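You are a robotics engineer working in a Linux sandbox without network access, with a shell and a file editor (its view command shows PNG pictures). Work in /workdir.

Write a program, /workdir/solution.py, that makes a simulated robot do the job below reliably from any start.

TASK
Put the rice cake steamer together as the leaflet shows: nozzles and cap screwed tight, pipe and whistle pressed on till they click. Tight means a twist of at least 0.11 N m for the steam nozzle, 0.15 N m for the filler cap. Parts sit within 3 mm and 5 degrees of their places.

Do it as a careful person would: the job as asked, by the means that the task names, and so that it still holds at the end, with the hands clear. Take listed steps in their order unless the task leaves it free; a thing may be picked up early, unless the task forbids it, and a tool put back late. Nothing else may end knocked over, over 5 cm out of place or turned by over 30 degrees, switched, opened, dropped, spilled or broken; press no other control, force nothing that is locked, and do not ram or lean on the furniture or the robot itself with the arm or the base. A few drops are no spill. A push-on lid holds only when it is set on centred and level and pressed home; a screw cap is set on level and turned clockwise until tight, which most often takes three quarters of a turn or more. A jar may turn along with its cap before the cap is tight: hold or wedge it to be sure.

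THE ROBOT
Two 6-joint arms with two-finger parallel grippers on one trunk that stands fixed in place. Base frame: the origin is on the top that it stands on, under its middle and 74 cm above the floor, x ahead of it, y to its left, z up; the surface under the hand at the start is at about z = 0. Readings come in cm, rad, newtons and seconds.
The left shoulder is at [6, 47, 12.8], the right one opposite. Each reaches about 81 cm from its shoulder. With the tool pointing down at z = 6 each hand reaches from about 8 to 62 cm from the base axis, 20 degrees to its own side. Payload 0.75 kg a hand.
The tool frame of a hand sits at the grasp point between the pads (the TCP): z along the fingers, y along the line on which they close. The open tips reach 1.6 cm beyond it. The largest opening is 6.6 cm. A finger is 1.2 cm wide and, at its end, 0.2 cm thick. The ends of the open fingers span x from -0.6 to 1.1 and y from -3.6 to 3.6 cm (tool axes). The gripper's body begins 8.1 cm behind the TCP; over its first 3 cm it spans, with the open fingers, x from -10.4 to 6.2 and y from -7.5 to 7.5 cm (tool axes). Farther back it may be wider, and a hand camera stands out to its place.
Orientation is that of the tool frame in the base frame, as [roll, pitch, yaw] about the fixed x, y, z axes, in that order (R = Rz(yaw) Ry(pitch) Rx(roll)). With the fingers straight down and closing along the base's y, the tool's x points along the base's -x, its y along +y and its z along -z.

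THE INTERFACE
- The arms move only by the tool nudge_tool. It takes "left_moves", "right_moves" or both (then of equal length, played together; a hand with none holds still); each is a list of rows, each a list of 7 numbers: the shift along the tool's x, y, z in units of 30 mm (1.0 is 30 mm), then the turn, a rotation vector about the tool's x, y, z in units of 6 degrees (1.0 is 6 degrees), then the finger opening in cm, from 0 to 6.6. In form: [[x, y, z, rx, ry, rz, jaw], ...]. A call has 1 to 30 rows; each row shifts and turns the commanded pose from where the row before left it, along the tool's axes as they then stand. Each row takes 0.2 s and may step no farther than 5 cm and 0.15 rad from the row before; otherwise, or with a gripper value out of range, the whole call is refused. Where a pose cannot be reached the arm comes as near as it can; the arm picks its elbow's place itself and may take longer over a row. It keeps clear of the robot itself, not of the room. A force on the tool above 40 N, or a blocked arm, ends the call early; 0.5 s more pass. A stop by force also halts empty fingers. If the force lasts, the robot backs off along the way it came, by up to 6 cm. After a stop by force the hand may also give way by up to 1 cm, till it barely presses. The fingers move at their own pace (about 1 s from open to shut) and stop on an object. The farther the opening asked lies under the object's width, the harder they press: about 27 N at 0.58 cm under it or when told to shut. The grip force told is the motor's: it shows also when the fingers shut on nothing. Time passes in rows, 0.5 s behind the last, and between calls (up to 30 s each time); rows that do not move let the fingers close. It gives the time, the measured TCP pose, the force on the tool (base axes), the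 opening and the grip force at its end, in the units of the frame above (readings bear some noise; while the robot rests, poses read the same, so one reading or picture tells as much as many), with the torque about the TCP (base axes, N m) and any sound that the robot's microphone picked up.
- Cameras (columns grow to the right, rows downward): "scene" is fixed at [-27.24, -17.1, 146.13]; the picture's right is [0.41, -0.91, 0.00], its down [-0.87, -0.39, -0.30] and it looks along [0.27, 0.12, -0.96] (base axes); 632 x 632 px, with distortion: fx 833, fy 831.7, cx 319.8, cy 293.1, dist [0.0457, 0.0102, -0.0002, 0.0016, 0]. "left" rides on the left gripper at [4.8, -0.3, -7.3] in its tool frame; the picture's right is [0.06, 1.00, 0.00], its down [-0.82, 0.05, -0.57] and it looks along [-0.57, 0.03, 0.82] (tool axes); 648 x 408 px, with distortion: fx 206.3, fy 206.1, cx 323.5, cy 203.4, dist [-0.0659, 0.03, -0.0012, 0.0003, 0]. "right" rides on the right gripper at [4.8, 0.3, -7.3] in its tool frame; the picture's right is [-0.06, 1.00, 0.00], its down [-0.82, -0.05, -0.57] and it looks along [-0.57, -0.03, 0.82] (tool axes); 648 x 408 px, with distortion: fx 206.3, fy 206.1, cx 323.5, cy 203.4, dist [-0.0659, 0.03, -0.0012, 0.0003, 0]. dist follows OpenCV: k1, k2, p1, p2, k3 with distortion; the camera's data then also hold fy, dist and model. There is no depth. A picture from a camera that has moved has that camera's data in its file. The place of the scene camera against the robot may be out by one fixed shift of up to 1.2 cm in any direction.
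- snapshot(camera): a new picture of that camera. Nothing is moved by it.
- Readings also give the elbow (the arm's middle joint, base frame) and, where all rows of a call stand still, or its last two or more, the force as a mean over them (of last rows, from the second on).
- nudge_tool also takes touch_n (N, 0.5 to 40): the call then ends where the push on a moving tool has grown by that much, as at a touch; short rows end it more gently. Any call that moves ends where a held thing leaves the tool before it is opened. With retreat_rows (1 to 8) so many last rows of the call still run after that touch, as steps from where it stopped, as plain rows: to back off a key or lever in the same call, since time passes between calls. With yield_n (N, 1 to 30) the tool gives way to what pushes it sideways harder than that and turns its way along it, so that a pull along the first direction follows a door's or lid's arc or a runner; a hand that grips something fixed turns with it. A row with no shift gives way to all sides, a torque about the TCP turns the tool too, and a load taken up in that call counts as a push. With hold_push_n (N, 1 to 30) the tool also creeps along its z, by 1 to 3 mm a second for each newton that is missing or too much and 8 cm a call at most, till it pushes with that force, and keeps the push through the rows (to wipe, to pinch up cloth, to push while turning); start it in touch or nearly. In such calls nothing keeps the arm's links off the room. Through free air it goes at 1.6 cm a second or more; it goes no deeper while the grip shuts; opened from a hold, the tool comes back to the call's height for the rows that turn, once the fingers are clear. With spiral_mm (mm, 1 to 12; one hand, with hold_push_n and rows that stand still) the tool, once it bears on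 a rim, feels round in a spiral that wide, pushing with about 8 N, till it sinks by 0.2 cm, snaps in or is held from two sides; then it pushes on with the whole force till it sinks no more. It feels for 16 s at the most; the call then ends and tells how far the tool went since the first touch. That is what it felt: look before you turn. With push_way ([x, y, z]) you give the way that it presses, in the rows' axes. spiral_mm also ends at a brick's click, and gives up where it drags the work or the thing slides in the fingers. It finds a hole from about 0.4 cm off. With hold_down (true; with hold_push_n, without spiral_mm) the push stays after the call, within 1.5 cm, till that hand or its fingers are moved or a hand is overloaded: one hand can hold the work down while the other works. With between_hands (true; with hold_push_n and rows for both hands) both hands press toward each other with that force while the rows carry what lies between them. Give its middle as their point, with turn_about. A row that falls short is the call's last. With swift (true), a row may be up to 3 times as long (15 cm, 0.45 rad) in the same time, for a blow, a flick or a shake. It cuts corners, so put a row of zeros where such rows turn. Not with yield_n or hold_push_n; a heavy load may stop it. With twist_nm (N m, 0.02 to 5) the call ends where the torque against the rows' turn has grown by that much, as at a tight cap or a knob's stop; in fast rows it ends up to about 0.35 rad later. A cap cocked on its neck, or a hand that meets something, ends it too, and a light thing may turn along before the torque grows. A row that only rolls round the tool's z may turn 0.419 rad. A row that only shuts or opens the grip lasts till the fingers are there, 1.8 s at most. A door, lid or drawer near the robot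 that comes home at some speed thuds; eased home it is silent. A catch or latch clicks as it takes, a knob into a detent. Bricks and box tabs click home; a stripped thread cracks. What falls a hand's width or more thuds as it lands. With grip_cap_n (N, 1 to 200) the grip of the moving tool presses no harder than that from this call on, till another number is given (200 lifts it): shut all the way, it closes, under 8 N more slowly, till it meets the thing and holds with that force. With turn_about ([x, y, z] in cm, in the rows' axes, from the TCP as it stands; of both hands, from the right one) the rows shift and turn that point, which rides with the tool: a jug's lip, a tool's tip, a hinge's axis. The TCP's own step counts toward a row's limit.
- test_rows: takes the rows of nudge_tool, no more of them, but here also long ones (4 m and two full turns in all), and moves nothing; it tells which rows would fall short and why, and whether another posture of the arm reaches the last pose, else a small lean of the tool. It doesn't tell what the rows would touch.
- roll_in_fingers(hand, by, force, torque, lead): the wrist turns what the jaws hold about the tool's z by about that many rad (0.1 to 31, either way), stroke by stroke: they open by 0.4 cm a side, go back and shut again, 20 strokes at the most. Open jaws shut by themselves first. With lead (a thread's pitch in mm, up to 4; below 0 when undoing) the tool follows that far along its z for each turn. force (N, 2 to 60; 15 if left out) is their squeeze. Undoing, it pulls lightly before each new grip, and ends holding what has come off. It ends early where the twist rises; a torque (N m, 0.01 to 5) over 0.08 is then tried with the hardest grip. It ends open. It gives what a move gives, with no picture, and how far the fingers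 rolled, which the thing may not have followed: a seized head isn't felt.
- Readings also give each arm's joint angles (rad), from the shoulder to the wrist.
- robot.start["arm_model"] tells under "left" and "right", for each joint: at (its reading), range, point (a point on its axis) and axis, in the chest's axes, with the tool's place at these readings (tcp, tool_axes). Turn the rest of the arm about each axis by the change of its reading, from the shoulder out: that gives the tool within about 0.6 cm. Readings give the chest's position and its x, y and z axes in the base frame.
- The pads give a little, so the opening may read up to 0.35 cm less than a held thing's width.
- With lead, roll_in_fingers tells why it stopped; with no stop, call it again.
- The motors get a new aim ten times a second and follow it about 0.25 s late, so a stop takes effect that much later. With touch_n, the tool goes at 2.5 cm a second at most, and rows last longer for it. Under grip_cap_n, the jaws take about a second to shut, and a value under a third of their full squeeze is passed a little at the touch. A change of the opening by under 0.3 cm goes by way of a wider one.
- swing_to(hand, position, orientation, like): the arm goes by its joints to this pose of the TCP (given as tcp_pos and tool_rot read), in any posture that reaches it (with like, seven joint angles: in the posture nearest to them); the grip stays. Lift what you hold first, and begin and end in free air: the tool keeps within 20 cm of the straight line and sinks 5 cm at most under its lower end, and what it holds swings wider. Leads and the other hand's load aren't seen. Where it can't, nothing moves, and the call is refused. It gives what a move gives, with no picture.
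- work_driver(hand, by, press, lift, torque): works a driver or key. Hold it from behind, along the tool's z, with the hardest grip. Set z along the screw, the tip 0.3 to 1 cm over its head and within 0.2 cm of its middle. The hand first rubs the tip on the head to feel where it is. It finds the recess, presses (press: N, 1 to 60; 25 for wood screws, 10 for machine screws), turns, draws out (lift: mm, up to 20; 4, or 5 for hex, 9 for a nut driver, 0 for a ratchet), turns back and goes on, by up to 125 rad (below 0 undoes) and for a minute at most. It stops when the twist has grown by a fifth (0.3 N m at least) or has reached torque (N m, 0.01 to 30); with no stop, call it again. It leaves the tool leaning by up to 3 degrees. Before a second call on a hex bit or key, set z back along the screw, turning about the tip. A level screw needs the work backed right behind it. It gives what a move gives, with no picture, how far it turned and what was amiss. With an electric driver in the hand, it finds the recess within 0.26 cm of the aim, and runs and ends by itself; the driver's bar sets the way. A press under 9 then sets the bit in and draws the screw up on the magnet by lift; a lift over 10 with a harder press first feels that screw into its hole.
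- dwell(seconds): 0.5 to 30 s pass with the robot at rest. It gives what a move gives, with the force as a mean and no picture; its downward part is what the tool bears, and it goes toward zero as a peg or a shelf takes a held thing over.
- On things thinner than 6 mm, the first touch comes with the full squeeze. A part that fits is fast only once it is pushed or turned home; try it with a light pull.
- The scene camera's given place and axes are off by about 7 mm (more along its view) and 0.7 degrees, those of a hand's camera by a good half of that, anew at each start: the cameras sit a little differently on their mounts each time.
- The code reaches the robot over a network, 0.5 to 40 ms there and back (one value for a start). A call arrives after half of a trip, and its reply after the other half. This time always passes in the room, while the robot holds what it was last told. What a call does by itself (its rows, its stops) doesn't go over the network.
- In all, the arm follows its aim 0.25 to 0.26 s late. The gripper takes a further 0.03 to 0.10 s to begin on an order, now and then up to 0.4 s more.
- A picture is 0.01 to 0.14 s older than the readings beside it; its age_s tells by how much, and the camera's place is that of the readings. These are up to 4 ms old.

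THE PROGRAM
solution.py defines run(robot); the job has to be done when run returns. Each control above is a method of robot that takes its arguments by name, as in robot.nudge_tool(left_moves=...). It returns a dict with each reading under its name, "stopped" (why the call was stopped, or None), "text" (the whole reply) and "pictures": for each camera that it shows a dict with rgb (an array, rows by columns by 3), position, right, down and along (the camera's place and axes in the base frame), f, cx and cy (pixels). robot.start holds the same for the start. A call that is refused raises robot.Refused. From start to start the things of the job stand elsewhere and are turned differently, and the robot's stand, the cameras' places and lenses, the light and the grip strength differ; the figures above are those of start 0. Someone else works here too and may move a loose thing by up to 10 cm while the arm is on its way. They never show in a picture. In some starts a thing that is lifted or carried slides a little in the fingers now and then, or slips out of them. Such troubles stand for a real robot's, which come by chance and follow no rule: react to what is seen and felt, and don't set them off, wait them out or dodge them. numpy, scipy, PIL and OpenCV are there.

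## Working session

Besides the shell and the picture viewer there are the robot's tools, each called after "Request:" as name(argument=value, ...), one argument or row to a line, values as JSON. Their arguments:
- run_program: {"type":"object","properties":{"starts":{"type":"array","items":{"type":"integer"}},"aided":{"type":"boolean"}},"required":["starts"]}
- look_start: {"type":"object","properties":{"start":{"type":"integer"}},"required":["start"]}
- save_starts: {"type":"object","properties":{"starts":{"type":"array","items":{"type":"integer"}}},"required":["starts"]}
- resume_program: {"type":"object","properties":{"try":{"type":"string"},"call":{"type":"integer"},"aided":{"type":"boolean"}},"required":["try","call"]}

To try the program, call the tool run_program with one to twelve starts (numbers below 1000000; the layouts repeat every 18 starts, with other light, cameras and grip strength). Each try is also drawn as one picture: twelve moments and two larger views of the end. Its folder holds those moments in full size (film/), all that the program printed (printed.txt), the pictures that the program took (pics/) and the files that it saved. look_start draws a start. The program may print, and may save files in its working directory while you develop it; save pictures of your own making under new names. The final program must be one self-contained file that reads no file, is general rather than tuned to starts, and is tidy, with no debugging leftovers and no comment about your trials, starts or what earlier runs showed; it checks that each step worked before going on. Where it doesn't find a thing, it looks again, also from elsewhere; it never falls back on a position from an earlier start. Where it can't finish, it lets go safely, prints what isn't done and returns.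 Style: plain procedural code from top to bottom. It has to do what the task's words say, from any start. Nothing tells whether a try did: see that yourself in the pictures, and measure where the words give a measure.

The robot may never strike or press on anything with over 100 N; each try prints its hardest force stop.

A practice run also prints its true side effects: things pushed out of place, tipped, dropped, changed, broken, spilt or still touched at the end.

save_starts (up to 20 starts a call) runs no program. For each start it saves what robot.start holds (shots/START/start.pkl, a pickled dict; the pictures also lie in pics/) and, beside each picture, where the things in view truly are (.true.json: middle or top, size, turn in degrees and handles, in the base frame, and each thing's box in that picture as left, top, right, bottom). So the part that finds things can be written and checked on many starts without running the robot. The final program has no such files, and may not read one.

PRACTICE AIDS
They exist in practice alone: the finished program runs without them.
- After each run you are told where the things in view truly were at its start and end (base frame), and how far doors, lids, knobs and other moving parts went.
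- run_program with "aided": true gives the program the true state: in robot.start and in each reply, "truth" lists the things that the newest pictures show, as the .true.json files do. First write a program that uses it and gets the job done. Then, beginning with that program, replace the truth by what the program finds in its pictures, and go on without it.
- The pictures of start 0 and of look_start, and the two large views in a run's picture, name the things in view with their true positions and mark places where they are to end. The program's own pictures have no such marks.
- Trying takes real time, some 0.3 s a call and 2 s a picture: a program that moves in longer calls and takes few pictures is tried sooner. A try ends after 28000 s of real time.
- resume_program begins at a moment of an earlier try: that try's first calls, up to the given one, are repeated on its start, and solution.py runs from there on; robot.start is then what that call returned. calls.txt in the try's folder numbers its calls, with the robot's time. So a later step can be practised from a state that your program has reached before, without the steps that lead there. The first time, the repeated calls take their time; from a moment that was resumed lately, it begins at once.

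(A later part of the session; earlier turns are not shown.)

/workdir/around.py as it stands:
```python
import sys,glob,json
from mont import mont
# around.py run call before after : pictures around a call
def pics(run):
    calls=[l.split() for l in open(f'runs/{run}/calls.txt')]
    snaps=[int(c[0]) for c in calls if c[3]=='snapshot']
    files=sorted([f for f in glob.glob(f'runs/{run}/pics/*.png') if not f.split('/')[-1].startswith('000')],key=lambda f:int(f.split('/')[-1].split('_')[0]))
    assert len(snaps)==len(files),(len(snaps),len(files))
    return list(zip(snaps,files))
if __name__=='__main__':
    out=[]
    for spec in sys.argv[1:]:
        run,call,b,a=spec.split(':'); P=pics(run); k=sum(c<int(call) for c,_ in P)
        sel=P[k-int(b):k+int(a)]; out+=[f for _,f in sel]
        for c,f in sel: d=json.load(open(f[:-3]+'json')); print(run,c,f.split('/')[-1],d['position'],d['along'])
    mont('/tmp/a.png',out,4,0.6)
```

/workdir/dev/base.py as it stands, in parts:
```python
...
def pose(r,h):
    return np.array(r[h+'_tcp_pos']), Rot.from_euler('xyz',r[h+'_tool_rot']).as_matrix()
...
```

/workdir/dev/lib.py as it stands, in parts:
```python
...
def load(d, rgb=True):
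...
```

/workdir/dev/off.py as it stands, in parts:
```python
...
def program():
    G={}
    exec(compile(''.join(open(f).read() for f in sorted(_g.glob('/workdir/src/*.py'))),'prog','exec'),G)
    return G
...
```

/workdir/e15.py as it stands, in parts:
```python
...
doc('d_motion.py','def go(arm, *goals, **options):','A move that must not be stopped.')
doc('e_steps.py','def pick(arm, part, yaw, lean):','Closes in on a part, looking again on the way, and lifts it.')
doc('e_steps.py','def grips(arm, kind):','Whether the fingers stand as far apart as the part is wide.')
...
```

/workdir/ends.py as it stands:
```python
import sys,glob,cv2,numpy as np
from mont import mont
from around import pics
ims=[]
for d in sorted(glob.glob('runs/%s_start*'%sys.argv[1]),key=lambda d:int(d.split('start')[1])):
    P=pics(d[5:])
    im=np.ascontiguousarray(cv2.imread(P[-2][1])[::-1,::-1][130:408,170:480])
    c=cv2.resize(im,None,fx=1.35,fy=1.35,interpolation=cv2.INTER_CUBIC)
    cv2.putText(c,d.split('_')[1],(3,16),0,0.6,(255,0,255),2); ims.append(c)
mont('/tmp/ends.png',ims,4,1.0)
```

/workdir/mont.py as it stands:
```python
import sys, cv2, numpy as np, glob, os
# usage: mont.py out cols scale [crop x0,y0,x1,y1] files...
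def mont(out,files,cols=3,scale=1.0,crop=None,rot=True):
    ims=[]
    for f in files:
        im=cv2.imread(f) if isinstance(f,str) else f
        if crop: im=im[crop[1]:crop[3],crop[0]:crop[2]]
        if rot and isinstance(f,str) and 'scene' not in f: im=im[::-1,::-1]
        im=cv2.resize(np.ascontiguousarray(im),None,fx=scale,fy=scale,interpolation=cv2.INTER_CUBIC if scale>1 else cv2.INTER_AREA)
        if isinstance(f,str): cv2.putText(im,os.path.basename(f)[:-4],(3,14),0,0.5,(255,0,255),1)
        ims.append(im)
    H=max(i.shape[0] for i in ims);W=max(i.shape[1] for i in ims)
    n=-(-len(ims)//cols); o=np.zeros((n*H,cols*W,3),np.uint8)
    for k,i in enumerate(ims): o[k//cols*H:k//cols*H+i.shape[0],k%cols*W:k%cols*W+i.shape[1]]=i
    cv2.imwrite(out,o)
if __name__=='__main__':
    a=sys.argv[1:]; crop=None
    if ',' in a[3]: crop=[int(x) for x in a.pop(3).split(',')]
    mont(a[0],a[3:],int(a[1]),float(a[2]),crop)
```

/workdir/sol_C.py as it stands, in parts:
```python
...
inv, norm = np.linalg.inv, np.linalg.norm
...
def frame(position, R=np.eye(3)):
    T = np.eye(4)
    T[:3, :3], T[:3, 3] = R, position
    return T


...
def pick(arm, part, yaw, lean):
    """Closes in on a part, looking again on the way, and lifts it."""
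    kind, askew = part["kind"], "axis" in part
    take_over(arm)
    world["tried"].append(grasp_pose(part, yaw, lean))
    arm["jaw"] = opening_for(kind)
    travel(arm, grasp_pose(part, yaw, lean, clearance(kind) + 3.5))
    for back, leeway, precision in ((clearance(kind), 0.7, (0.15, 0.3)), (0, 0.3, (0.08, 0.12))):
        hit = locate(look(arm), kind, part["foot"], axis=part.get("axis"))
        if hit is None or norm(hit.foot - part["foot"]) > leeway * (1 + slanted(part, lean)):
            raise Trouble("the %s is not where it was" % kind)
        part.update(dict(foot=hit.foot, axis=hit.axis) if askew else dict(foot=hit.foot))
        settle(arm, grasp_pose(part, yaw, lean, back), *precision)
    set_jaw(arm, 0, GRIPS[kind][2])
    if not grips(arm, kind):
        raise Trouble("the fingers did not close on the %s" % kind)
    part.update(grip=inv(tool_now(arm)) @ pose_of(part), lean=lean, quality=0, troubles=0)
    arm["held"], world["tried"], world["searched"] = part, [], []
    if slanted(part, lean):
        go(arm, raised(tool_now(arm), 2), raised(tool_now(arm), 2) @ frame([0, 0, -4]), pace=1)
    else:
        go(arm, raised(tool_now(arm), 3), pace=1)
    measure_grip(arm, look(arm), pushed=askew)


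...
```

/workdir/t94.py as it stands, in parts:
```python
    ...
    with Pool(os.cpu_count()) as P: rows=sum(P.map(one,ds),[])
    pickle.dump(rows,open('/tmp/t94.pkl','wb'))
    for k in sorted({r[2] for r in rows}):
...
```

```bash
cd /workdir && python3 - <<'E'
import pickle
rows=pickle.load(open('/tmp/t94.pkl','rb'))
print(len(rows),'changed by the new threshold:',[r for r in rows if r[4]!=0 and 0.4224<=r[3]<0.528],'newly in the broad search:',[r[:4] for r in rows if 0.336<=r[3]<0.42 and r[2 if False else 5]-0.03-0.05*abs(r[4])<0.42])
from dev.ed import *
sub('e_steps.py',('lean=lean, quality=0, troubles=0)','lean=lean, quality=0.6, troubles=0)'))
E
grep -n '"quality"\|quality=' src/*.py; python3 final.py && cp solution.py sol_D.py && md5sum solution.py && diff sol_C.py sol_D.py
```

```text
536 changed by the new threshold: [] newly in the broad search: []
src/e_steps.py:304:    part.update(grip=inv(tool_now(arm)) @ pose_of(part), lean=lean, quality=0.6, troubles=0)
src/e_steps.py:327:        for rise, swing in changes if quality < share * max(0.48, part["quality"]) else []:
src/e_steps.py:337:    part.update(grip=grip, quality=quality)
1674 lines; over 120: []
dae30e2a66972e88f8409c4f41da4df9  solution.py
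1221c1221
<     part.update(grip=inv(tool_now(arm)) @ pose_of(part), lean=lean, quality=0, troubles=0)
---
>     part.update(grip=inv(tool_now(arm)) @ pose_of(part), lean=lean, quality=0.6, troubles=0)
```

Request:
run_program(
  starts=[124,125,126,127,128,129,130,131,132,133,134,141],
)

```text
start 124: the program ran to its end; ended at 1661 s after 950 calls; force stops 0; side effects: none; picture: runs/055_start124/film.png
truly, at the start (base frame, cm): boiler middle [15.5, -2.0, 5.1], turned -88.0 degrees; bamboo mould middle [24.1, 30.4, 4.3], turned 83.0 degrees; mould lid middle [23.2, 22.5, 2.4], turned 83.0 degrees; bamboo mould middle [16.8, 31.3, 4.3], turned 83.0 degrees; mould lid middle [15.8, 23.3, 2.4], turned 83.0 degrees; bamboo mould middle [9.4, 32.1, 4.3], turned 83.0 degrees; mould lid middle [8.5, 24.2, 2.4], turned 83.0 degrees; bamboo mould middle [2.1, 33.0, 4.3], turned 83.0 degrees; mould lid middle [1.1, 25.0, 2.4], turned 83.0 degrees; sealing ring middle [3.3, -34.2, 1.9], turned 88.0 degrees; steam nozzle middle [25.8, -26.8, 2.1], turned 88.0 degrees; steam nozzle middle [18.4, -26.6, 2.1], turned 88.0 degrees; steam nozzle middle [11.0, -26.4, 2.1], turned 88.0 degrees; steam nozzle middle [3.6, -26.2, 2.1], turned 88.0 degrees; filler cap middle [10.7, -34.4, 1.8], turned 88.0 degrees; whistle pipe middle [25.5, -34.8, 4.1], turned 88.0 degrees
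truly, at the end (base frame, cm): boiler middle [15.7, -1.9, 5.1], turned -89.0 degrees; bamboo mould middle [12.4, -11.8, 13.1], turned 6.0 degrees; mould lid middle [12.4, -11.7, 17.4], turned 65.0 degrees; bamboo mould middle [12.3, -5.2, 13.1], turned 86.0 degrees; mould lid middle [12.2, -5.1, 17.4], turned 66.0 degrees; bamboo mould middle [12.2, 1.4, 13.1], turned 110.0 degrees; mould lid middle [12.2, 1.5, 17.4], turned 107.0 degrees; bamboo mould middle [12.1, 7.9, 13.1], turned 151.0 degrees; mould lid middle [12.1, 7.9, 17.4], turned 119.0 degrees; sealing ring middle [19.5, 4.7, 8.7], turned -89.0 degrees; steam nozzle middle [12.2, 8.0, 9.7], turned 125.0 degrees; steam nozzle middle [12.2, 1.4, 9.7], turned 65.0 degrees; steam nozzle middle [12.3, -5.2, 9.7], turned 47.0 degrees; steam nozzle middle [12.4, -11.8, 9.7], turned 39.0 degrees; filler cap middle [19.6, 4.7, 9.9], turned -130.0 degrees; whistle pipe middle [19.7, -8.5, 11.7], turned 118.0 degrees
Trouble: the nozzle is not where it was
Trouble: the left hand was stopped on its way (stopped in row 9 (left hand): the held thing left the tool; the commanded pose is now the measured one)
Trouble: the place of the mould is not in sight

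start 125: the program ran to its end; ended at 1544 s after 876 calls; force stops 0; side effects: none; picture: runs/055_start125/film.png
truly, at the start (base frame, cm): boiler middle [18.2, 2.3, 5.1], turned -91.0 degrees; bamboo mould middle [26.4, 34.7, 4.3], turned 89.0 degrees; mould lid middle [26.4, 26.7, 2.4], turned 89.0 degrees; bamboo mould middle [19.0, 34.8, 4.3], turned 89.0 degrees; mould lid middle [19.0, 26.8, 2.4], turned 89.0 degrees; bamboo mould middle [11.6, 34.9, 4.3], turned 89.0 degrees; mould lid middle [11.6, 26.9, 2.4], turned 89.0 degrees; bamboo mould middle [4.7, 33.8, 4.3], turned 79.0 degrees; mould lid middle [4.2, 26.9, 2.4], turned 89.0 degrees; sealing ring middle [4.3, -30.6, 1.9], turned 96.0 degrees; steam nozzle middle [25.6, -20.4, 2.1], turned 96.0 degrees; steam nozzle middle [18.2, -21.1, 2.1], turned 96.0 degrees; steam nozzle middle [10.9, -21.9, 2.1], turned 96.0 degrees; steam nozzle middle [3.5, -22.7, 2.1], turned 96.0 degrees; filler cap middle [11.7, -29.9, 1.8], turned 96.0 degrees; whistle pipe middle [26.4, -28.3, 4.1], turned 96.0 degrees
truly, at the end (base frame, cm): boiler middle [18.4, 1.7, 5.1], turned -93.0 degrees; bamboo mould middle [14.6, -8.1, 13.1], turned 176.0 degrees; mould lid middle [14.7, -8.2, 17.4], turned 48.0 degrees; bamboo mould middle [14.8, -1.4, 13.1], turned 90.0 degrees; mould lid middle [14.8, -1.5, 17.4], turned 120.0 degrees; bamboo mould middle [15.1, 5.1, 13.1], turned 107.0 degrees; mould lid middle [15.2, 5.0, 17.4], turned 96.0 degrees; bamboo mould middle [15.6, 11.7, 13.1], turned 108.0 degrees; mould lid middle [15.6, 11.6, 17.4], turned 120.0 degrees; sealing ring middle [22.7, 8.1, 8.7], turned -159.0 degrees; steam nozzle middle [15.5, 11.7, 9.7], turned 124.0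 degrees; steam nozzle middle [15.2, 5.1, 9.7], turned 125.0 degrees; steam nozzle middle [14.9, -1.5, 9.7], turned 73.0 degrees; steam nozzle middle [14.6, -8.1, 9.7], turned 34.0 degrees; filler cap middle [22.7, 8.1, 9.9], turned -177.0 degrees; whistle pipe middle [22.1, -5.1, 11.7], turned 115.0 degrees
Trouble: the mould is not where it was

start 126: the program ran to its end; ended at 1510 s after 816 calls; force stops 0; side effects: none; picture: runs/055_start126/film.png
truly, at the start (base frame, cm): boiler middle [18.2, -1.2, 5.1], turned -88.0 degrees; bamboo mould middle [25.2, 30.8, 4.3], turned 83.0 degrees; mould lid middle [24.2, 22.9, 2.4], turned 83.0 degrees; bamboo mould middle [17.9, 31.7, 4.3], turned 83.0 degrees; mould lid middle [16.9, 23.8, 2.4], turned 83.0 degrees; bamboo mould middle [10.5, 32.6, 4.3], turned 83.0 degrees; mould lid middle [9.5, 24.7, 2.4], turned 83.0 degrees; bamboo mould middle [3.2, 33.5, 4.3], turned 83.0 degrees; mould lid middle [2.2, 25.6, 2.4], turned 83.0 degrees; sealing ring middle [4.8, -33.0, 1.9], turned 86.0 degrees; steam nozzle middle [27.5, -26.6, 2.1], turned 86.0 degrees; steam nozzle middle [20.2, -26.1, 2.1], turned 86.0 degrees; steam nozzle middle [12.8, -25.6, 2.1], turned 86.0 degrees; steam nozzle middle [5.4, -25.0, 2.1], turned 86.0 degrees; filler cap middle [12.2, -33.5, 1.8], turned 86.0 degrees; whistle pipe middle [27.0, -34.6, 4.1], turned 86.0 degrees
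truly, at the end (base frame, cm): boiler middle [18.1, -1.0, 5.1], turned -88.0 degrees; bamboo mould middle [15.0, -11.0, 13.1], turned -21.0 degrees; mould lid middle [15.0, -11.1, 17.4], turned 54.0 degrees; bamboo mould middle [14.9, -4.3, 13.1], turned 29.0 degrees; mould lid middle [14.9, -4.4, 17.4], turned 77.0 degrees; bamboo mould middle [14.6, 2.2, 13.1], turned 101.0 degrees; mould lid middle [14.6, 2.2, 17.4], turned 144.0 degrees; bamboo mould middle [14.2, 8.8, 13.1], turned 119.0 degrees; mould lid middle [14.2, 8.8, 17.4], turned 155.0 degrees; sealing ring middle [21.7, 5.7, 8.7], turned -91.0 degrees; steam nozzle middle [14.3, 8.8, 9.7], turned 123.0 degrees; steam nozzle middle [14.5, 2.2, 9.7], turned 79.0 degrees; steam nozzle middle [14.8, -4.4, 9.7], turned 56.0 degrees; steam nozzle middle [15.1, -11.0, 9.7], turned 23.0 degrees; filler cap middle [21.8, 5.8, 9.9], turned -133.0 degrees; whistle pipe middle [22.3, -7.4, 11.7], turned 12.0 degrees
Trouble: the left hand was stopped on its way (stopped in row 5 (left hand): the held thing left the tool; the commanded pose is now the measured one)

start 127: the program ran to its end; ended at 1448 s after 787 calls; force stops 0; side effects: none; picture: runs/055_start127/film.png
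truly, at the start (base frame, cm): boiler middle [18.5, 2.5, 5.1], turned -94.0 degrees; bamboo mould middle [26.9, 36.5, 4.3], turned 93.0 degrees; mould lid middle [27.3, 28.5, 2.4], turned 93.0 degrees; bamboo mould middle [19.5, 36.1, 4.3], turned 93.0 degrees; mould lid middle [19.9, 28.1, 2.4], turned 93.0 degrees; bamboo mould middle [12.1, 35.6, 4.3], turned 93.0 degrees; mould lid middle [12.6, 27.7, 2.4], turned 93.0 degrees; bamboo mould middle [5.6, 33.2, 4.3], turned 76.0 degrees; mould lid middle [5.2, 27.2, 2.4], turned 93.0 degrees; sealing ring middle [6.0, -29.6, 1.9], turned 94.0 degrees; steam nozzle middle [27.6, -20.1, 2.1], turned 94.0 degrees; steam nozzle middle [20.2, -20.6, 2.1], turned 94.0 degrees; steam nozzle middle [12.8, -21.1, 2.1], turned 94.0 degrees; steam nozzle middle [5.4, -21.6, 2.1], turned 94.0 degrees; filler cap middle [13.4, -29.1, 1.8], turned 94.0 degrees; whistle pipe middle [28.1, -28.1, 4.1], turned 94.0 degrees
truly, at the end (base frame, cm): boiler middle [18.4, 2.5, 5.1], turned -94.0 degrees; bamboo mould middle [14.3, -7.2, 13.1], turned 63.0 degrees; mould lid middle [14.4, -7.2, 17.4], turned 51.0 degrees; bamboo mould middle [14.8, -0.7, 13.1], turned 81.0 degrees; mould lid middle [14.7, -0.6, 17.4], turned 112.0 degrees; bamboo mould middle [15.4, 5.9, 13.1], turned 89.0 degrees; mould lid middle [15.4, 6.0, 17.4], turned 100.0 degrees; bamboo mould middle [15.7, 12.5, 13.1], turned 98.0 degrees; mould lid middle [15.7, 12.6, 17.4], turned 123.0 degrees; sealing ring middle [22.8, 8.8, 8.7], turned -148.0 degrees; steam nozzle middle [15.7, 12.6, 9.7], turned 103.0 degrees; steam nozzle middle [15.3, 6.0, 9.7], turned 123.0 degrees; steam nozzle middle [14.8, -0.6, 9.7], turned 47.0 degrees; steam nozzle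 middle [14.4, -7.2, 9.7], turned 91.0 degrees; filler cap middle [22.9, 8.8, 9.9], turned 175.0 degrees; whistle pipe middle [22.0, -4.4, 11.7], turned 83.0 degrees
Trouble: the nozzle is not where it was

start 128: the program ran to its end; ended at 1453 s after 799 calls; force stops 0; side effects: none; picture: runs/055_start128/film.png
truly, at the start (base frame, cm): boiler middle [17.7, 2.1, 5.1], turned -90.0 degrees; bamboo mould middle [27.6, 33.4, 4.3], turned 85.0 degrees; mould lid middle [26.9, 25.4, 2.4], turned 85.0 degrees; bamboo mould middle [20.3, 34.1, 4.3], turned 85.0 degrees; mould lid middle [19.5, 26.1, 2.4], turned 85.0 degrees; bamboo mould middle [12.9, 34.8, 4.3], turned 85.0 degrees; mould lid middle [12.2, 26.8, 2.4], turned 85.0 degrees; bamboo mould middle [6.8, 33.2, 4.3], turned 78.0 degrees; mould lid middle [4.8, 27.5, 2.4], turned 85.0 degrees; sealing ring middle [3.7, -28.5, 1.9], turned 90.0 degrees; steam nozzle middle [25.9, -20.5, 2.1], turned 90.0 degrees; steam nozzle middle [18.5, -20.5, 2.1], turned 90.0 degrees; steam nozzle middle [11.1, -20.5, 2.1], turned 90.0 degrees; steam nozzle middle [3.7, -20.5, 2.1], turned 90.0 degrees; filler cap middle [11.1, -28.5, 1.8], turned 90.0 degrees; whistle pipe middle [25.9, -28.5, 4.1], turned 90.0 degrees
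truly, at the end (base frame, cm): boiler middle [18.1, 2.0, 5.1], turned -92.0 degrees; bamboo mould middle [14.4, -7.8, 13.1], turned 67.0 degrees; mould lid middle [14.5, -7.8, 17.4], turned 49.0 degrees; bamboo mould middle [14.6, -1.2, 13.1], turned 79.0 degrees; mould lid middle [14.6, -1.1, 17.4], turned 60.0 degrees; bamboo mould middle [14.9, 5.4, 13.1], turned 78.0 degrees; mould lid middle [14.9, 5.3, 17.4], turned 90.0 degrees; bamboo mould middle [15.1, 11.9, 13.1], turned -145.0 degrees; mould lid middle [15.2, 12.0, 17.4], turned 151.0 degrees; sealing ring middle [22.3, 8.4, 8.7], turned -61.0 degrees; steam nozzle middle [15.0, 12.0, 9.7], turned 128.0 degrees; steam nozzle middle [14.6, -1.2, 9.7], turned 48.0 degrees; steam nozzle middle [14.4, -7.8, 9.7], turned 35.0 degrees; filler cap middle [22.3, 8.4, 9.9], turned 2.0 degrees; whistle pipe middle [21.9, -4.8, 11.7], turned 114.0 degrees; whistle middle [21.9, -4.8, 15.3], turned 107.0 degrees

start 129: the program ran to its end; ended at 1456 s after 807 calls; force stops 0; side effects: none; picture: runs/055_start129/film.png
truly, at the start (base frame, cm): boiler middle [16.7, 2.5, 5.1], turned -84.0 degrees; bamboo mould middle [26.2, 34.8, 4.3], turned 89.0 degrees; mould lid middle [26.1, 26.8, 2.4], turned 89.0 degrees; bamboo mould middle [18.8, 34.9, 4.3], turned 89.0 degrees; mould lid middle [18.7, 26.9, 2.4], turned 89.0 degrees; bamboo mould middle [11.4, 35.0, 4.3], turned 89.0 degrees; mould lid middle [11.3, 27.0, 2.4], turned 89.0 degrees; bamboo mould middle [4.8, 33.0, 4.3], turned 73.0 degrees; mould lid middle [3.9, 27.2, 2.4], turned 89.0 degrees; sealing ring middle [3.7, -28.5, 1.9], turned 90.0 degrees; steam nozzle middle [25.9, -20.5, 2.1], turned 90.0 degrees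; steam nozzle middle [18.5, -20.5, 2.1], turned 90.0 degrees; steam nozzle middle [11.1, -20.5, 2.1], turned 90.0 degrees; steam nozzle middle [3.7, -20.5, 2.1], turned 90.0 degrees; filler cap middle [11.1, -28.5, 1.8], turned 90.0 degrees; whistle pipe middle [25.9, -28.5, 4.1], turned 90.0 degrees
truly, at the end (base frame, cm): boiler middle [16.6, 2.7, 5.1], turned -85.0 degrees; bamboo mould middle [14.2, -7.4, 13.1], turned 47.0 degrees; mould lid middle [14.3, -7.3, 17.4], turned 53.0 degrees; bamboo mould middle [13.6, -0.8, 13.1], turned 73.0 degrees; mould lid middle [13.5, -0.7, 17.4], turned 119.0 degrees; bamboo mould middle [13.0, 5.8, 13.1], turned 95.0 degrees; mould lid middle [13.0, 5.8, 17.4], turned 107.0 degrees; bamboo mould middle [12.4, 12.4, 13.1], turned 103.0 degrees; mould lid middle [12.4, 12.5, 17.4], turned 119.0 degrees; sealing ring middle [20.0, 9.6, 8.7], turned -60.0 degrees; steam nozzle middle [12.3, 12.3, 9.7], turned 159.0 degrees; steam nozzle middle [12.9, 5.7, 9.7], turned 75.0 degrees; steam nozzle middle [13.5, -0.9, 9.7], turned 47.0 degrees; steam nozzle middle [14.1, -7.4, 9.7], turned 48.0 degrees; filler cap middle [20.0, 9.7, 9.9], turned 165.0 degrees; whistle pipe middle [21.2, -3.5, 11.7], turned 72.0 degrees
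Trouble: the nozzle is not where it was

start 130: the program ran to its end; ended at 1534 s after 865 calls; force stops 0; side effects: none; picture: runs/055_start130/film.png
truly, at the start (base frame, cm): boiler middle [15.0, 3.3, 5.1], turned -85.0 degrees; bamboo mould middle [28.7, 35.9, 4.3], turned 91.0 degrees; mould lid middle [28.8, 27.9, 2.4], turned 91.0 degrees; bamboo mould middle [21.3, 35.9, 4.3], turned 91.0 degrees; mould lid middle [21.4, 27.9, 2.4], turned 91.0 degrees; bamboo mould middle [13.9, 35.8, 4.3], turned 91.0 degrees; mould lid middle [14.0, 27.8, 2.4], turned 91.0 degrees; bamboo mould middle [8.3, 33.6, 4.3], turned 87.0 degrees; mould lid middle [6.6, 27.7, 2.4], turned 91.0 degrees; sealing ring middle [6.6, -30.6, 1.9], turned 98.0 degrees; steam nozzle middle [27.5, -19.6, 2.1], turned 98.0 degrees; steam nozzle middle [20.2, -20.6, 2.1], turned 98.0 degrees; steam nozzle middle [12.8, -21.7, 2.1], turned 98.0 degrees; steam nozzle middle [5.5, -22.7, 2.1], turned 98.0 degrees; filler cap middle [14.0, -29.6, 1.8], turned 98.0 degrees; whistle pipe middle [28.6, -27.5, 4.1], turned 98.0 degrees
truly, at the end (base frame, cm): boiler middle [15.1, 3.3, 5.1], turned -86.0 degrees; bamboo mould middle [12.3, -6.8, 13.1], turned 56.0 degrees; mould lid middle [12.4, -6.8, 17.4], turned 36.0 degrees; bamboo mould middle [12.0, -0.1, 13.1], turned 61.0 degrees; mould lid middle [11.9, -0.2, 17.4], turned 127.0 degrees; bamboo mould middle [11.4, 6.4, 13.1], turned -174.0 degrees; mould lid middle [11.4, 6.4, 17.4], turned 121.0 degrees; bamboo mould middle [11.0, 13.0, 13.1], turned 124.0 degrees; mould lid middle [11.1, 13.0, 17.4], turned 151.0 degrees; sealing ring middle [18.6, 10.1, 8.7], turned -145.0 degrees; steam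 nozzle middle [11.0, 12.9, 9.7], turned 146.0 degrees; steam nozzle middle [11.5, 6.4, 9.7], turned 114.0 degrees; steam nozzle middle [11.9, -0.2, 9.7], turned 80.0 degrees; steam nozzle middle [12.4, -6.8, 9.7], turned 60.0 degrees; filler cap middle [18.6, 10.1, 9.9], turned 10.0 degrees; whistle pipe middle [19.5, -3.0, 11.7], turned 9.0 degrees
Trouble: the lid is not where it was

start 131: the program ran to its end; ended at 1452 s after 785 calls; force stops 0; side effects: none; picture: runs/055_start131/film.png
truly, at the start (base frame, cm): boiler middle [16.5, 2.5, 5.1], turned -82.0 degrees; bamboo mould middle [28.8, 34.4, 4.3], turned 92.0 degrees; mould lid middle [29.0, 26.4, 2.4], turned 92.0 degrees; bamboo mould middle [21.4, 34.2, 4.3], turned 92.0 degrees; mould lid middle [21.6, 26.2, 2.4], turned 92.0 degrees; bamboo mould middle [14.0, 33.9, 4.3], turned 92.0 degrees; mould lid middle [14.2, 25.9, 2.4], turned 92.0 degrees; bamboo mould middle [6.6, 33.7, 4.3], turned 92.0 degrees; mould lid middle [6.8, 25.7, 2.4], turned 92.0 degrees; sealing ring middle [3.7, -28.5, 1.9], turned 90.0 degrees; steam nozzle middle [25.9, -20.5, 2.1], turned 90.0 degrees; steam nozzle middle [18.5, -20.5, 2.1], turned 90.0 degrees; steam nozzle middle [11.1, -20.5, 2.1], turned 90.0 degrees; steam nozzle middle [3.7, -20.5, 2.1], turned 90.0 degrees; filler cap middle [11.1, -28.5, 1.8], turned 90.0 degrees; whistle pipe middle [25.9, -28.5, 4.1], turned 90.0 degrees
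truly, at the end (base frame, cm): boiler middle [16.6, 2.3, 5.1], turned -83.0 degrees; bamboo mould middle [14.5, -7.9, 13.1], turned 2.0 degrees; mould lid middle [14.6, -7.9, 17.4], turned 51.0 degrees; bamboo mould middle [13.6, -1.3, 13.1], turned 92.0 degrees; mould lid middle [13.6, -1.3, 17.4], turned 122.0 degrees; bamboo mould middle [12.9, 5.2, 13.1], turned 85.0 degrees; mould lid middle [12.9, 5.2, 17.4], turned 104.0 degrees; bamboo mould middle [12.0, 11.7, 13.1], turned 122.0 degrees; mould lid middle [12.0, 11.8, 17.4], turned 122.0 degrees; sealing ring middle [19.7, 9.4, 8.7], turned -147.0 degrees; steam nozzle middle [11.9, 11.7, 9.7], turned 140.0 degrees; steam nozzle middle [12.8, 5.1, 9.7], turned 112.0 degrees; steam nozzle middle [13.6, -1.4, 9.7], turned 56.0 degrees; steam nozzle middle [14.5, -7.9, 9.7], turned 47.0 degrees; filler cap middle [19.7, 9.4, 9.9], turned 16.0 degrees; whistle pipe middle [21.4, -3.7, 11.7], turned 15.0 degrees

start 132: the program ran to its end; ended at 1458 s after 831 calls; force stops 0; side effects: none; picture: runs/055_start132/film.png
truly, at the start (base frame, cm): boiler middle [16.2, -1.8, 5.1], turned -84.0 degrees; bamboo mould middle [27.7, 29.8, 4.3], turned 81.0 degrees; mould lid middle [26.4, 21.9, 2.4], turned 81.0 degrees; bamboo mould middle [20.4, 31.0, 4.3], turned 81.0 degrees; mould lid middle [19.1, 23.1, 2.4], turned 81.0 degrees; bamboo mould middle [13.1, 32.2, 4.3], turned 81.0 degrees; mould lid middle [11.8, 24.3, 2.4], turned 81.0 degrees; bamboo mould middle [5.8, 33.4, 4.3], turned 81.0 degrees; mould lid middle [4.5, 25.5, 2.4], turned 81.0 degrees; sealing ring middle [3.7, -33.5, 1.9], turned 90.0 degrees; steam nozzle middle [25.9, -25.5, 2.1], turned 90.0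 degrees; steam nozzle middle [18.5, -25.5, 2.1], turned 90.0 degrees; steam nozzle middle [11.1, -25.5, 2.1], turned 90.0 degrees; steam nozzle middle [3.7, -25.5, 2.1], turned 90.0 degrees; filler cap middle [11.1, -33.5, 1.8], turned 90.0 degrees; whistle pipe middle [25.9, -33.5, 4.1], turned 90.0 degrees
truly, at the end (base frame, cm): boiler middle [16.2, -1.7, 5.1], turned -85.0 degrees; bamboo mould middle [13.8, -11.9, 13.1], turned 29.0 degrees; mould lid middle [13.8, -11.8, 17.4], turned 56.0 degrees; bamboo mould middle [13.1, -5.3, 13.1], turned -13.0 degrees; mould lid middle [13.0, -5.2, 17.4], turned 56.0 degrees; bamboo mould middle [12.4, 1.3, 13.1], turned 110.0 degrees; mould lid middle [12.4, 1.3, 17.4], turned 105.0 degrees; bamboo mould middle [11.8, 7.9, 13.1], turned 116.0 degrees; mould lid middle [11.8, 7.9, 17.4], turned 123.0 degrees; sealing ring middle [19.6, 5.2, 8.7], turned -79.0 degrees; steam nozzle middle [11.8, 7.8, 9.7], turned 117.0 degrees; steam nozzle middle [12.5, 1.2, 9.7], turned 70.0 degrees; steam nozzle middle [13.1, -5.3, 9.7], turned 57.0 degrees; steam nozzle middle [13.7, -11.9, 9.7], turned 41.0 degrees; filler cap middle [19.5, 5.2, 9.9], turned -62.0 degrees; whistle pipe middle [20.8, -7.9, 11.7], turned 107.0 degrees

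start 133: the program ran to its end; ended at 1465 s after 918 calls; force stops 0; side effects: none; picture: runs/055_start133/film.png
truly, at the start (base frame, cm): boiler middle [14.7, 3.6, 5.1], turned -87.0 degrees; bamboo mould middle [28.2, 34.3, 4.3], turned 89.0 degrees; mould lid middle [28.1, 26.3, 2.4], turned 89.0 degrees; bamboo mould middle [20.8, 34.4, 4.3], turned 89.0 degrees; mould lid middle [20.7, 26.4, 2.4], turned 89.0 degrees; bamboo mould middle [13.4, 34.6, 4.3], turned 89.0 degrees; mould lid middle [13.3, 26.6, 2.4], turned 89.0 degrees; bamboo mould middle [6.5, 34.0, 4.3], turned 81.0 degrees; mould lid middle [5.9, 26.7, 2.4], turned 89.0 degrees; sealing ring middle [6.2, -28.5, 1.9], turned 93.0 degrees; steam nozzle middle [27.9, -19.2, 2.1], turned 93.0 degrees; steam nozzle middle [20.5, -19.6, 2.1], turned 93.0 degrees; steam nozzle middle [13.2, -20.1, 2.1], turned 93.0 degrees; steam nozzle middle [5.8, -20.5, 2.1], turned 93.0 degrees; filler cap middle [13.6, -28.0, 1.8], turned 93.0 degrees; whistle pipe middle [28.4, -27.2, 4.1], turned 93.0 degrees
truly, at the end (base frame, cm): boiler middle [14.7, 4.1, 5.1], turned -87.0 degrees; bamboo mould middle [11.8, -5.9, 13.1], turned 42.0 degrees; mould lid middle [11.7, -5.9, 17.4], turned 59.0 degrees; bamboo mould middle [11.4, 0.7, 13.1], turned -180.0 degrees; mould lid middle [11.3, 0.6, 17.4], turned 83.0 degrees; bamboo mould middle [11.0, 7.2, 13.1], turned 99.0 degrees; mould lid middle [10.9, 7.2, 17.4], turned 97.0 degrees; bamboo mould middle [10.7, 13.9, 13.1], turned -163.0 degrees; mould lid middle [10.7, 13.8, 17.4], turned 163.0 degrees; sealing ring middle [18.3, 10.9, 8.7], turned -147.0 degrees; steam nozzle middle [10.7, 13.8, 9.7], turned 163.0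 degrees; steam nozzle middle [11.1, 7.2, 9.7], turned 114.0 degrees; steam nozzle middle [11.5, 0.6, 9.7], turned 74.0 degrees; steam nozzle middle [11.8, -5.9, 9.7], turned 57.0 degrees; filler cap middle [18.3, 10.9, 9.9], turned 37.0 degrees; whistle pipe middle [19.0, -2.2, 11.7], turned 7.0 degrees

start 134: the program ran to its end; ended at 1554 s after 819 calls; force stops 0; side effects: none; picture: runs/055_start134/film.png
truly, at the start (base frame, cm): boiler middle [14.1, 2.0, 5.1], turned -88.0 degrees; bamboo mould middle [24.4, 32.8, 4.3], turned 89.0 degrees; mould lid middle [24.3, 24.8, 2.4], turned 89.0 degrees; bamboo mould middle [17.0, 32.9, 4.3], turned 89.0 degrees; mould lid middle [16.9, 24.9, 2.4], turned 89.0 degrees; bamboo mould middle [9.6, 33.0, 4.3], turned 89.0 degrees; mould lid middle [9.5, 25.0, 2.4], turned 89.0 degrees; bamboo mould middle [2.2, 33.1, 4.3], turned 89.0 degrees; mould lid middle [2.1, 25.1, 2.4], turned 89.0 degrees; sealing ring middle [5.4, -29.4, 1.9], turned 88.0 degrees; steam nozzle middle [27.9, -22.3, 2.1], turned 88.0 degrees; steam nozzle middle [20.5, -22.0, 2.1], turned 88.0 degrees; steam nozzle middle [13.1, -21.7, 2.1], turned 88.0 degrees; steam nozzle middle [5.8, -21.4, 2.1], turned 88.0 degrees; filler cap middle [12.8, -29.7, 1.8], turned 88.0 degrees; whistle pipe middle [27.6, -30.3, 4.1], turned 88.0 degrees
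truly, at the end (base frame, cm): boiler middle [14.0, 2.1, 5.1], turned -88.0 degrees; bamboo mould middle [10.8, -7.9, 13.1], turned 54.0 degrees; mould lid middle [10.9, -7.9, 17.4], turned 47.0 degrees; bamboo mould middle [10.7, -1.4, 13.1], turned 81.0 degrees; mould lid middle [10.6, -1.4, 17.4], turned 114.0 degrees; bamboo mould middle [10.5, 5.3, 13.1], turned 114.0 degrees; mould lid middle [10.6, 5.2, 17.4], turned 120.0 degrees; bamboo mould middle [10.2, 11.9, 13.1], turned -29.0 degrees; mould lid middle [10.2, 11.9, 17.4], turned 155.0 degrees; sealing ring middle [17.7, 8.9, 8.7], turned -57.0 degrees; steam nozzle middle [10.3, 11.9, 9.7], turned 165.0 degrees; steam nozzle middle [10.5, 5.3, 9.7], turned 107.0 degrees; steam nozzle middle [10.7, -1.3, 9.7], turned 52.0 degrees; steam nozzle middle [10.9, -7.9, 9.7], turned 39.0 degrees; filler cap middle [17.8, 8.9, 9.9], turned 152.0 degrees; whistle pipe middle [18.2, -4.3, 11.7], turned 10.0 degrees
Trouble: the cap is not where it was

start 141: the program ran to its end; ended at 1465 s after 826 calls; force stops 0; side effects: none; picture: runs/055_start141/film.png
truly, at the start (base frame, cm): boiler middle [16.1, 3.4, 5.1], turned -100.0 degrees; bamboo mould middle [27.2, 36.0, 4.3], turned 91.0 degrees; mould lid middle [27.3, 28.0, 2.4], turned 91.0 degrees; bamboo mould middle [19.8, 35.9, 4.3], turned 91.0 degrees; mould lid middle [19.9, 27.9, 2.4], turned 91.0 degrees; bamboo mould middle [12.4, 35.8, 4.3], turned 91.0 degrees; mould lid middle [12.5, 27.8, 2.4], turned 91.0 degrees; bamboo mould middle [6.2, 32.8, 4.3], turned 69.0 degrees; mould lid middle [5.1, 27.6, 2.4], turned 91.0 degrees; sealing ring middle [4.4, -28.4, 1.9], turned 87.0 degrees; steam nozzle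 middle [26.9, -21.5, 2.1], turned 87.0 degrees; steam nozzle middle [19.5, -21.1, 2.1], turned 87.0 degrees; steam nozzle middle [12.1, -20.8, 2.1], turned 87.0 degrees; steam nozzle middle [4.7, -20.4, 2.1], turned 87.0 degrees; filler cap middle [11.8, -28.8, 1.8], turned 87.0 degrees; whistle pipe middle [26.5, -29.5, 4.1], turned 87.0 degrees
truly, at the end (base frame, cm): boiler middle [16.0, 3.7, 5.1], turned -100.0 degrees; bamboo mould middle [10.9, -5.4, 13.1], turned 13.0 degrees; mould lid middle [10.8, -5.3, 17.4], turned 38.0 degrees; bamboo mould middle [12.1, 1.1, 13.1], turned 164.0 degrees; mould lid middle [12.0, 1.1, 17.4], turned 74.0 degrees; bamboo mould middle [13.1, 7.5, 13.1], turned 115.0 degrees; mould lid middle [13.1, 7.6, 17.4], turned 79.0 degrees; bamboo mould middle [14.2, 14.1, 13.1], turned -165.0 degrees; mould lid middle [14.2, 14.1, 17.4], turned 109.0 degrees; sealing ring middle [21.1, 9.5, 8.7], turned -57.0 degrees; steam nozzle middle [14.3, 14.0, 9.7], turned 144.0 degrees; steam nozzle middle [13.2, 7.5, 9.7], turned 80.0 degrees; steam nozzle middle [12.1, 1.0, 9.7], turned 79.0 degrees; steam nozzle middle [10.9, -5.5, 9.7], turned 61.0 degrees; filler cap middle [21.0, 9.5, 9.9], turned -15.0 degrees; whistle pipe middle [18.8, -3.5, 11.7], turned 102.0 degrees
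```

```bash
cd /workdir; python3 ends.py 055; for s in 124 126; do echo == $s; grep swing_to runs/055_start$s/calls.txt | cut -d' ' -f1 | tr '\n' ' '; done; echo; awk '{print $4}' runs/055_start124/calls.txt | cut -c1-2 | sed 's/nu/./;s/sn/s/;s/sw/W/;s/te/t/' | tr -d '\n' | fold -w 100 | tail -4
```

```text
== 124
1 3 206 304 440 526 603 698 == 126
1 3 160 241 329 413 503 572 
..Ws..........t.s.s....st.s...s....t.s.s...st.s..s......t..s..s.....st.s......s.s..st.s..s....st.W..
.t.st.s.t.st.st.st.st.st.s.t.st.st.st.st.st.s.s...st.s....s.s..st.s.s...st.st.s....s.s..st.s.s...st.
st.st.st.st.st.st.st.st.st.st.s..t.st.s....s.s..st.s.s...st.s...s.s..st.s.s...st.s....s.s..st.s.s...
.st.s....s.s..st.s.s.....st.s...s...s.s..st.st.s..
```

View /tmp/ends.png

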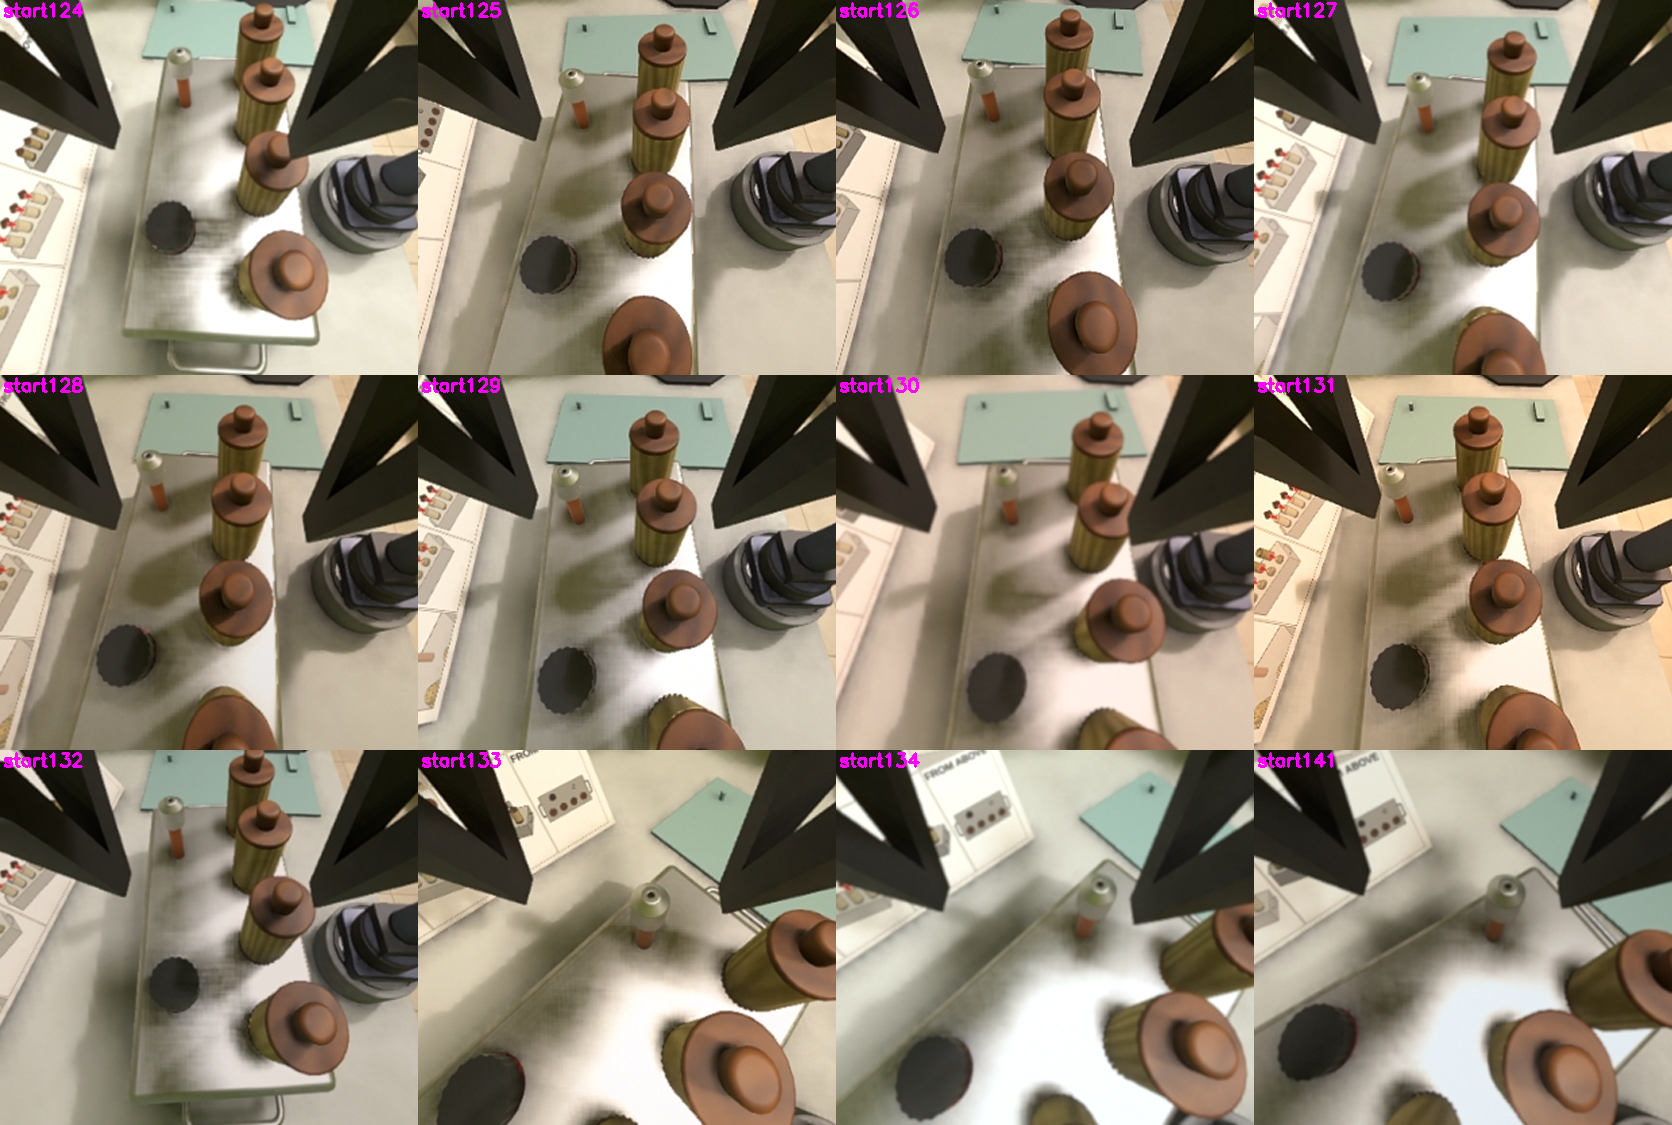

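```bash
cd /workdir && python3 around.py 055_start124:798:0:16
```

```text
055_start124 798 853_left.png [2.47, 37.47, 17.37] [-0.1599, -0.5661, -0.8086]
055_start124 801 856_left.png [12.52, 10.28, 28.24] [0.2481, -0.5352, -0.8075]
055_start124 804 859_left.png [12.84, 9.5, 27.47] [0.2491, -0.525, -0.8139]
055_start124 807 862_left.png [11.8, 9.97, 27.54] [0.4322, -0.3683, -0.8231]
055_start124 810 865_left.png [16.33, 8.7, 35.44] [0.0129, -0.5922, -0.8057]
055_start124 813 868_left.png [15.04, 2.91, 30.37] [0.4101, -0.4021, -0.8186]
055_start124 816 871_left.png [11.73, 10.02, 27.52] [0.4331, -0.3708, -0.8215]
055_start124 819 874_left.png [16.41, 8.66, 35.5] [0.0133, -0.5921, -0.8058]
055_start124 822 878_left.png [14.99, 2.9, 30.34] [0.4093, -0.401, -0.8195]
055_start124 825 881_left.png [11.76, 10.06, 27.62] [0.4328, -0.3718, -0.8212]
055_start124 828 884_left.png [16.36, 8.5, 35.34] [0.0102, -0.5906, -0.8069]
055_start124 831 887_left.png [15.08, 2.97, 30.29] [0.4089, -0.3997, -0.8204]
055_start124 836 892_left.png [12.7, 9.9, 27.32] [0.2475, -0.5239, -0.815]
055_start124 839 895_left.png [11.74, 9.92, 27.42] [0.4284, -0.3743, -0.8224]
055_start124 844 900_left.png [8.23, 10.73, 25.21] [0.4308, -0.3691, -0.8235]
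055_start124 846 902_left.png [8.32, 10.69, 23.5] [0.4314, -0.3717, -0.822]
```

View /tmp/a.png

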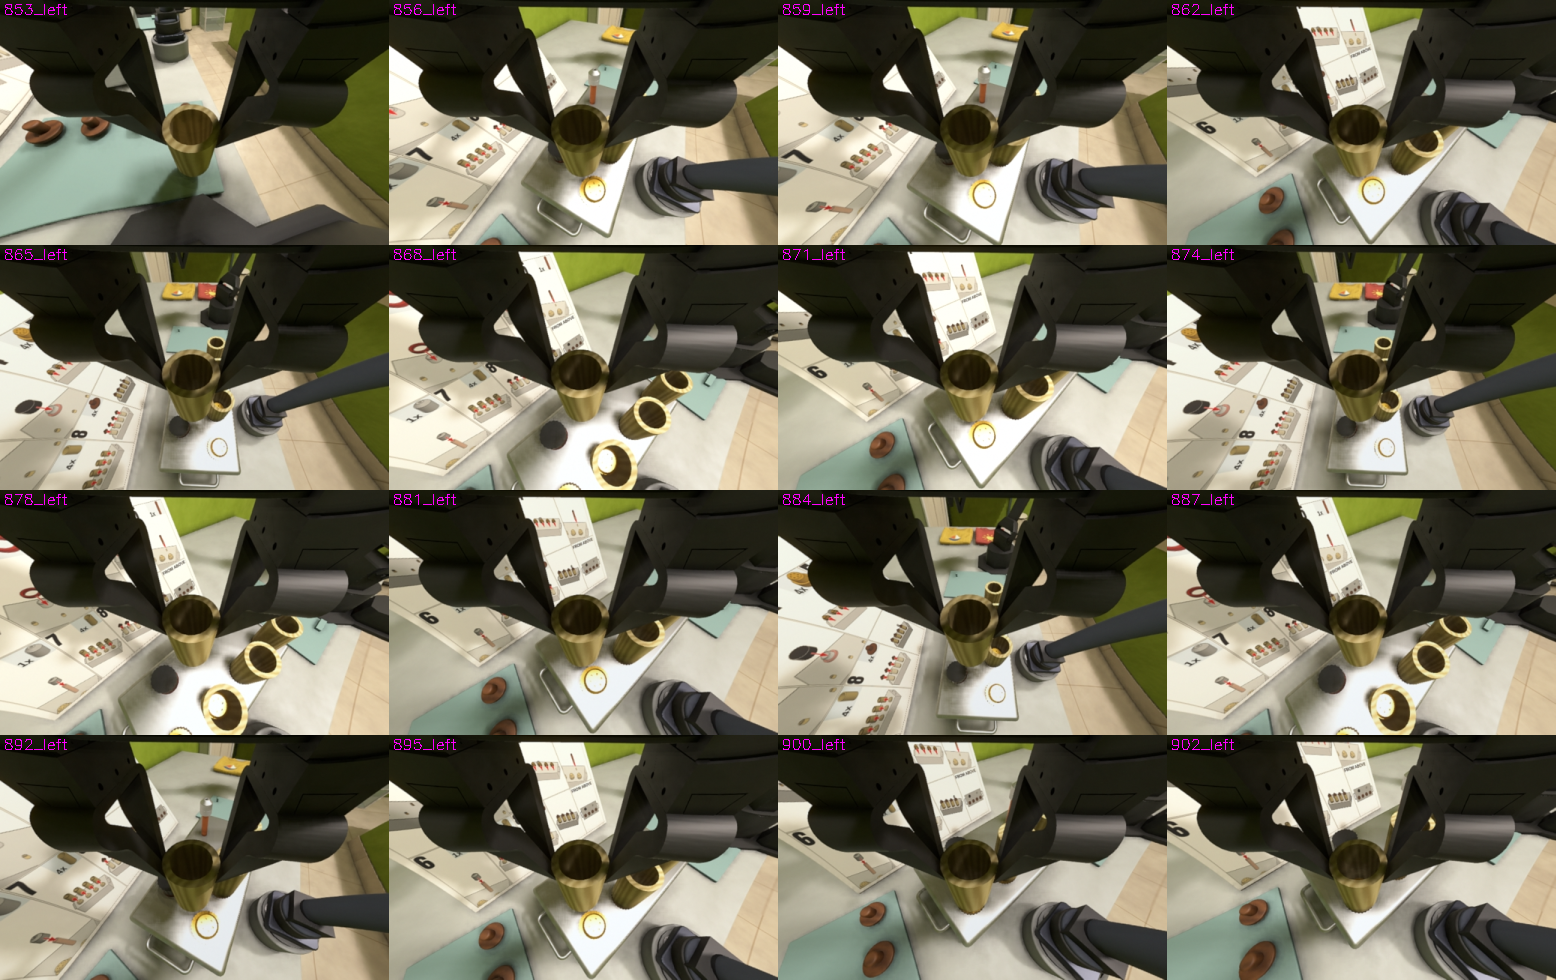

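```bash
cd /workdir && ls shots/16 >/dev/null && cat > t96.py <<'E'
from dev.off import *
from around import pics
import pickle
G=program(); frame=G['frame']; inv=np.linalg.inv; G['trace']=lambda *a:None; W=G['world']
class R: start=pickle.load(open('shots/124/start.pkl','rb'))
G['set_up'](R); arm=G['arms']['left']
def view(f,width):
    v=json.load(open(f[:-3]+'json')); v['rgb']=cv2.imread(f)[:,:,::-1].copy()
    tool=G['camera_pose'](v)@inv(arm['mount']); e=arm['errors']; arm['errors']=np.zeros(15)
    v.update(q=G['posture'](arm,tool),width=width); arm['errors']=e
    return G['develop'](arm,v)
P=dict(pics('055_start124'))
V=[view(f,6.6) for c,f in P.items() if c<29 and 'left' in f]; print(len(V))
parts=G['solve_survey'](arm,V[:5],V[5:11],G['STOCK']['left'])
for kind,place,level in G['JOB'][:11]:
    W['fittings'].append(dict(part=kind,kind='ringed neck' if kind=='ring' else kind,at=np.r_[place,G['DECK']+level]))
seat=np.r_[G['STUDS'][0],G['DECK']]
m=[p for p in parts if p['kind']=='mould'][0]; m.update(grip=inv(G['grasp_pose'](m,0))@G['pose_of'](m),quality=.6); arm['held']=m; arm['width']=4.0
G['measure_grip'](arm,view(P[798],4.0))
for c in (810,813,813,819,822,828,831):
    print(c,G['track_boiler'](view(P[c],4.0)),G['apply'](W['boiler'],seat))
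for c in (801,804,807,816,825,836,839):
    v=G['past_held'](arm,view(P[c],4.0)); foot=G['apply'](W['boiler'],seat)
    h=G['locate'](v,'nozzle',foot,1); pose,q,fr=G['fit']([v],'nozzle',frame(foot),np.array([1,1,0,0,0,0]))
    print(c,h and (h.foot,np.round(h[2:],2)),'| plain fit',pose[:2,3],'q %.2f free %.2f'%(q,fr),'colour',G['tinted'](v,'nozzle',pose,np.zeros((1,3))))
E
echo ok
```

```text
ok
```

Request:
save_starts(
  starts=[124],
)

```text
shots/124: start.pkl, pics/000_scene.true.json, pics/000_right.true.json, pics/000_left.true.json
```

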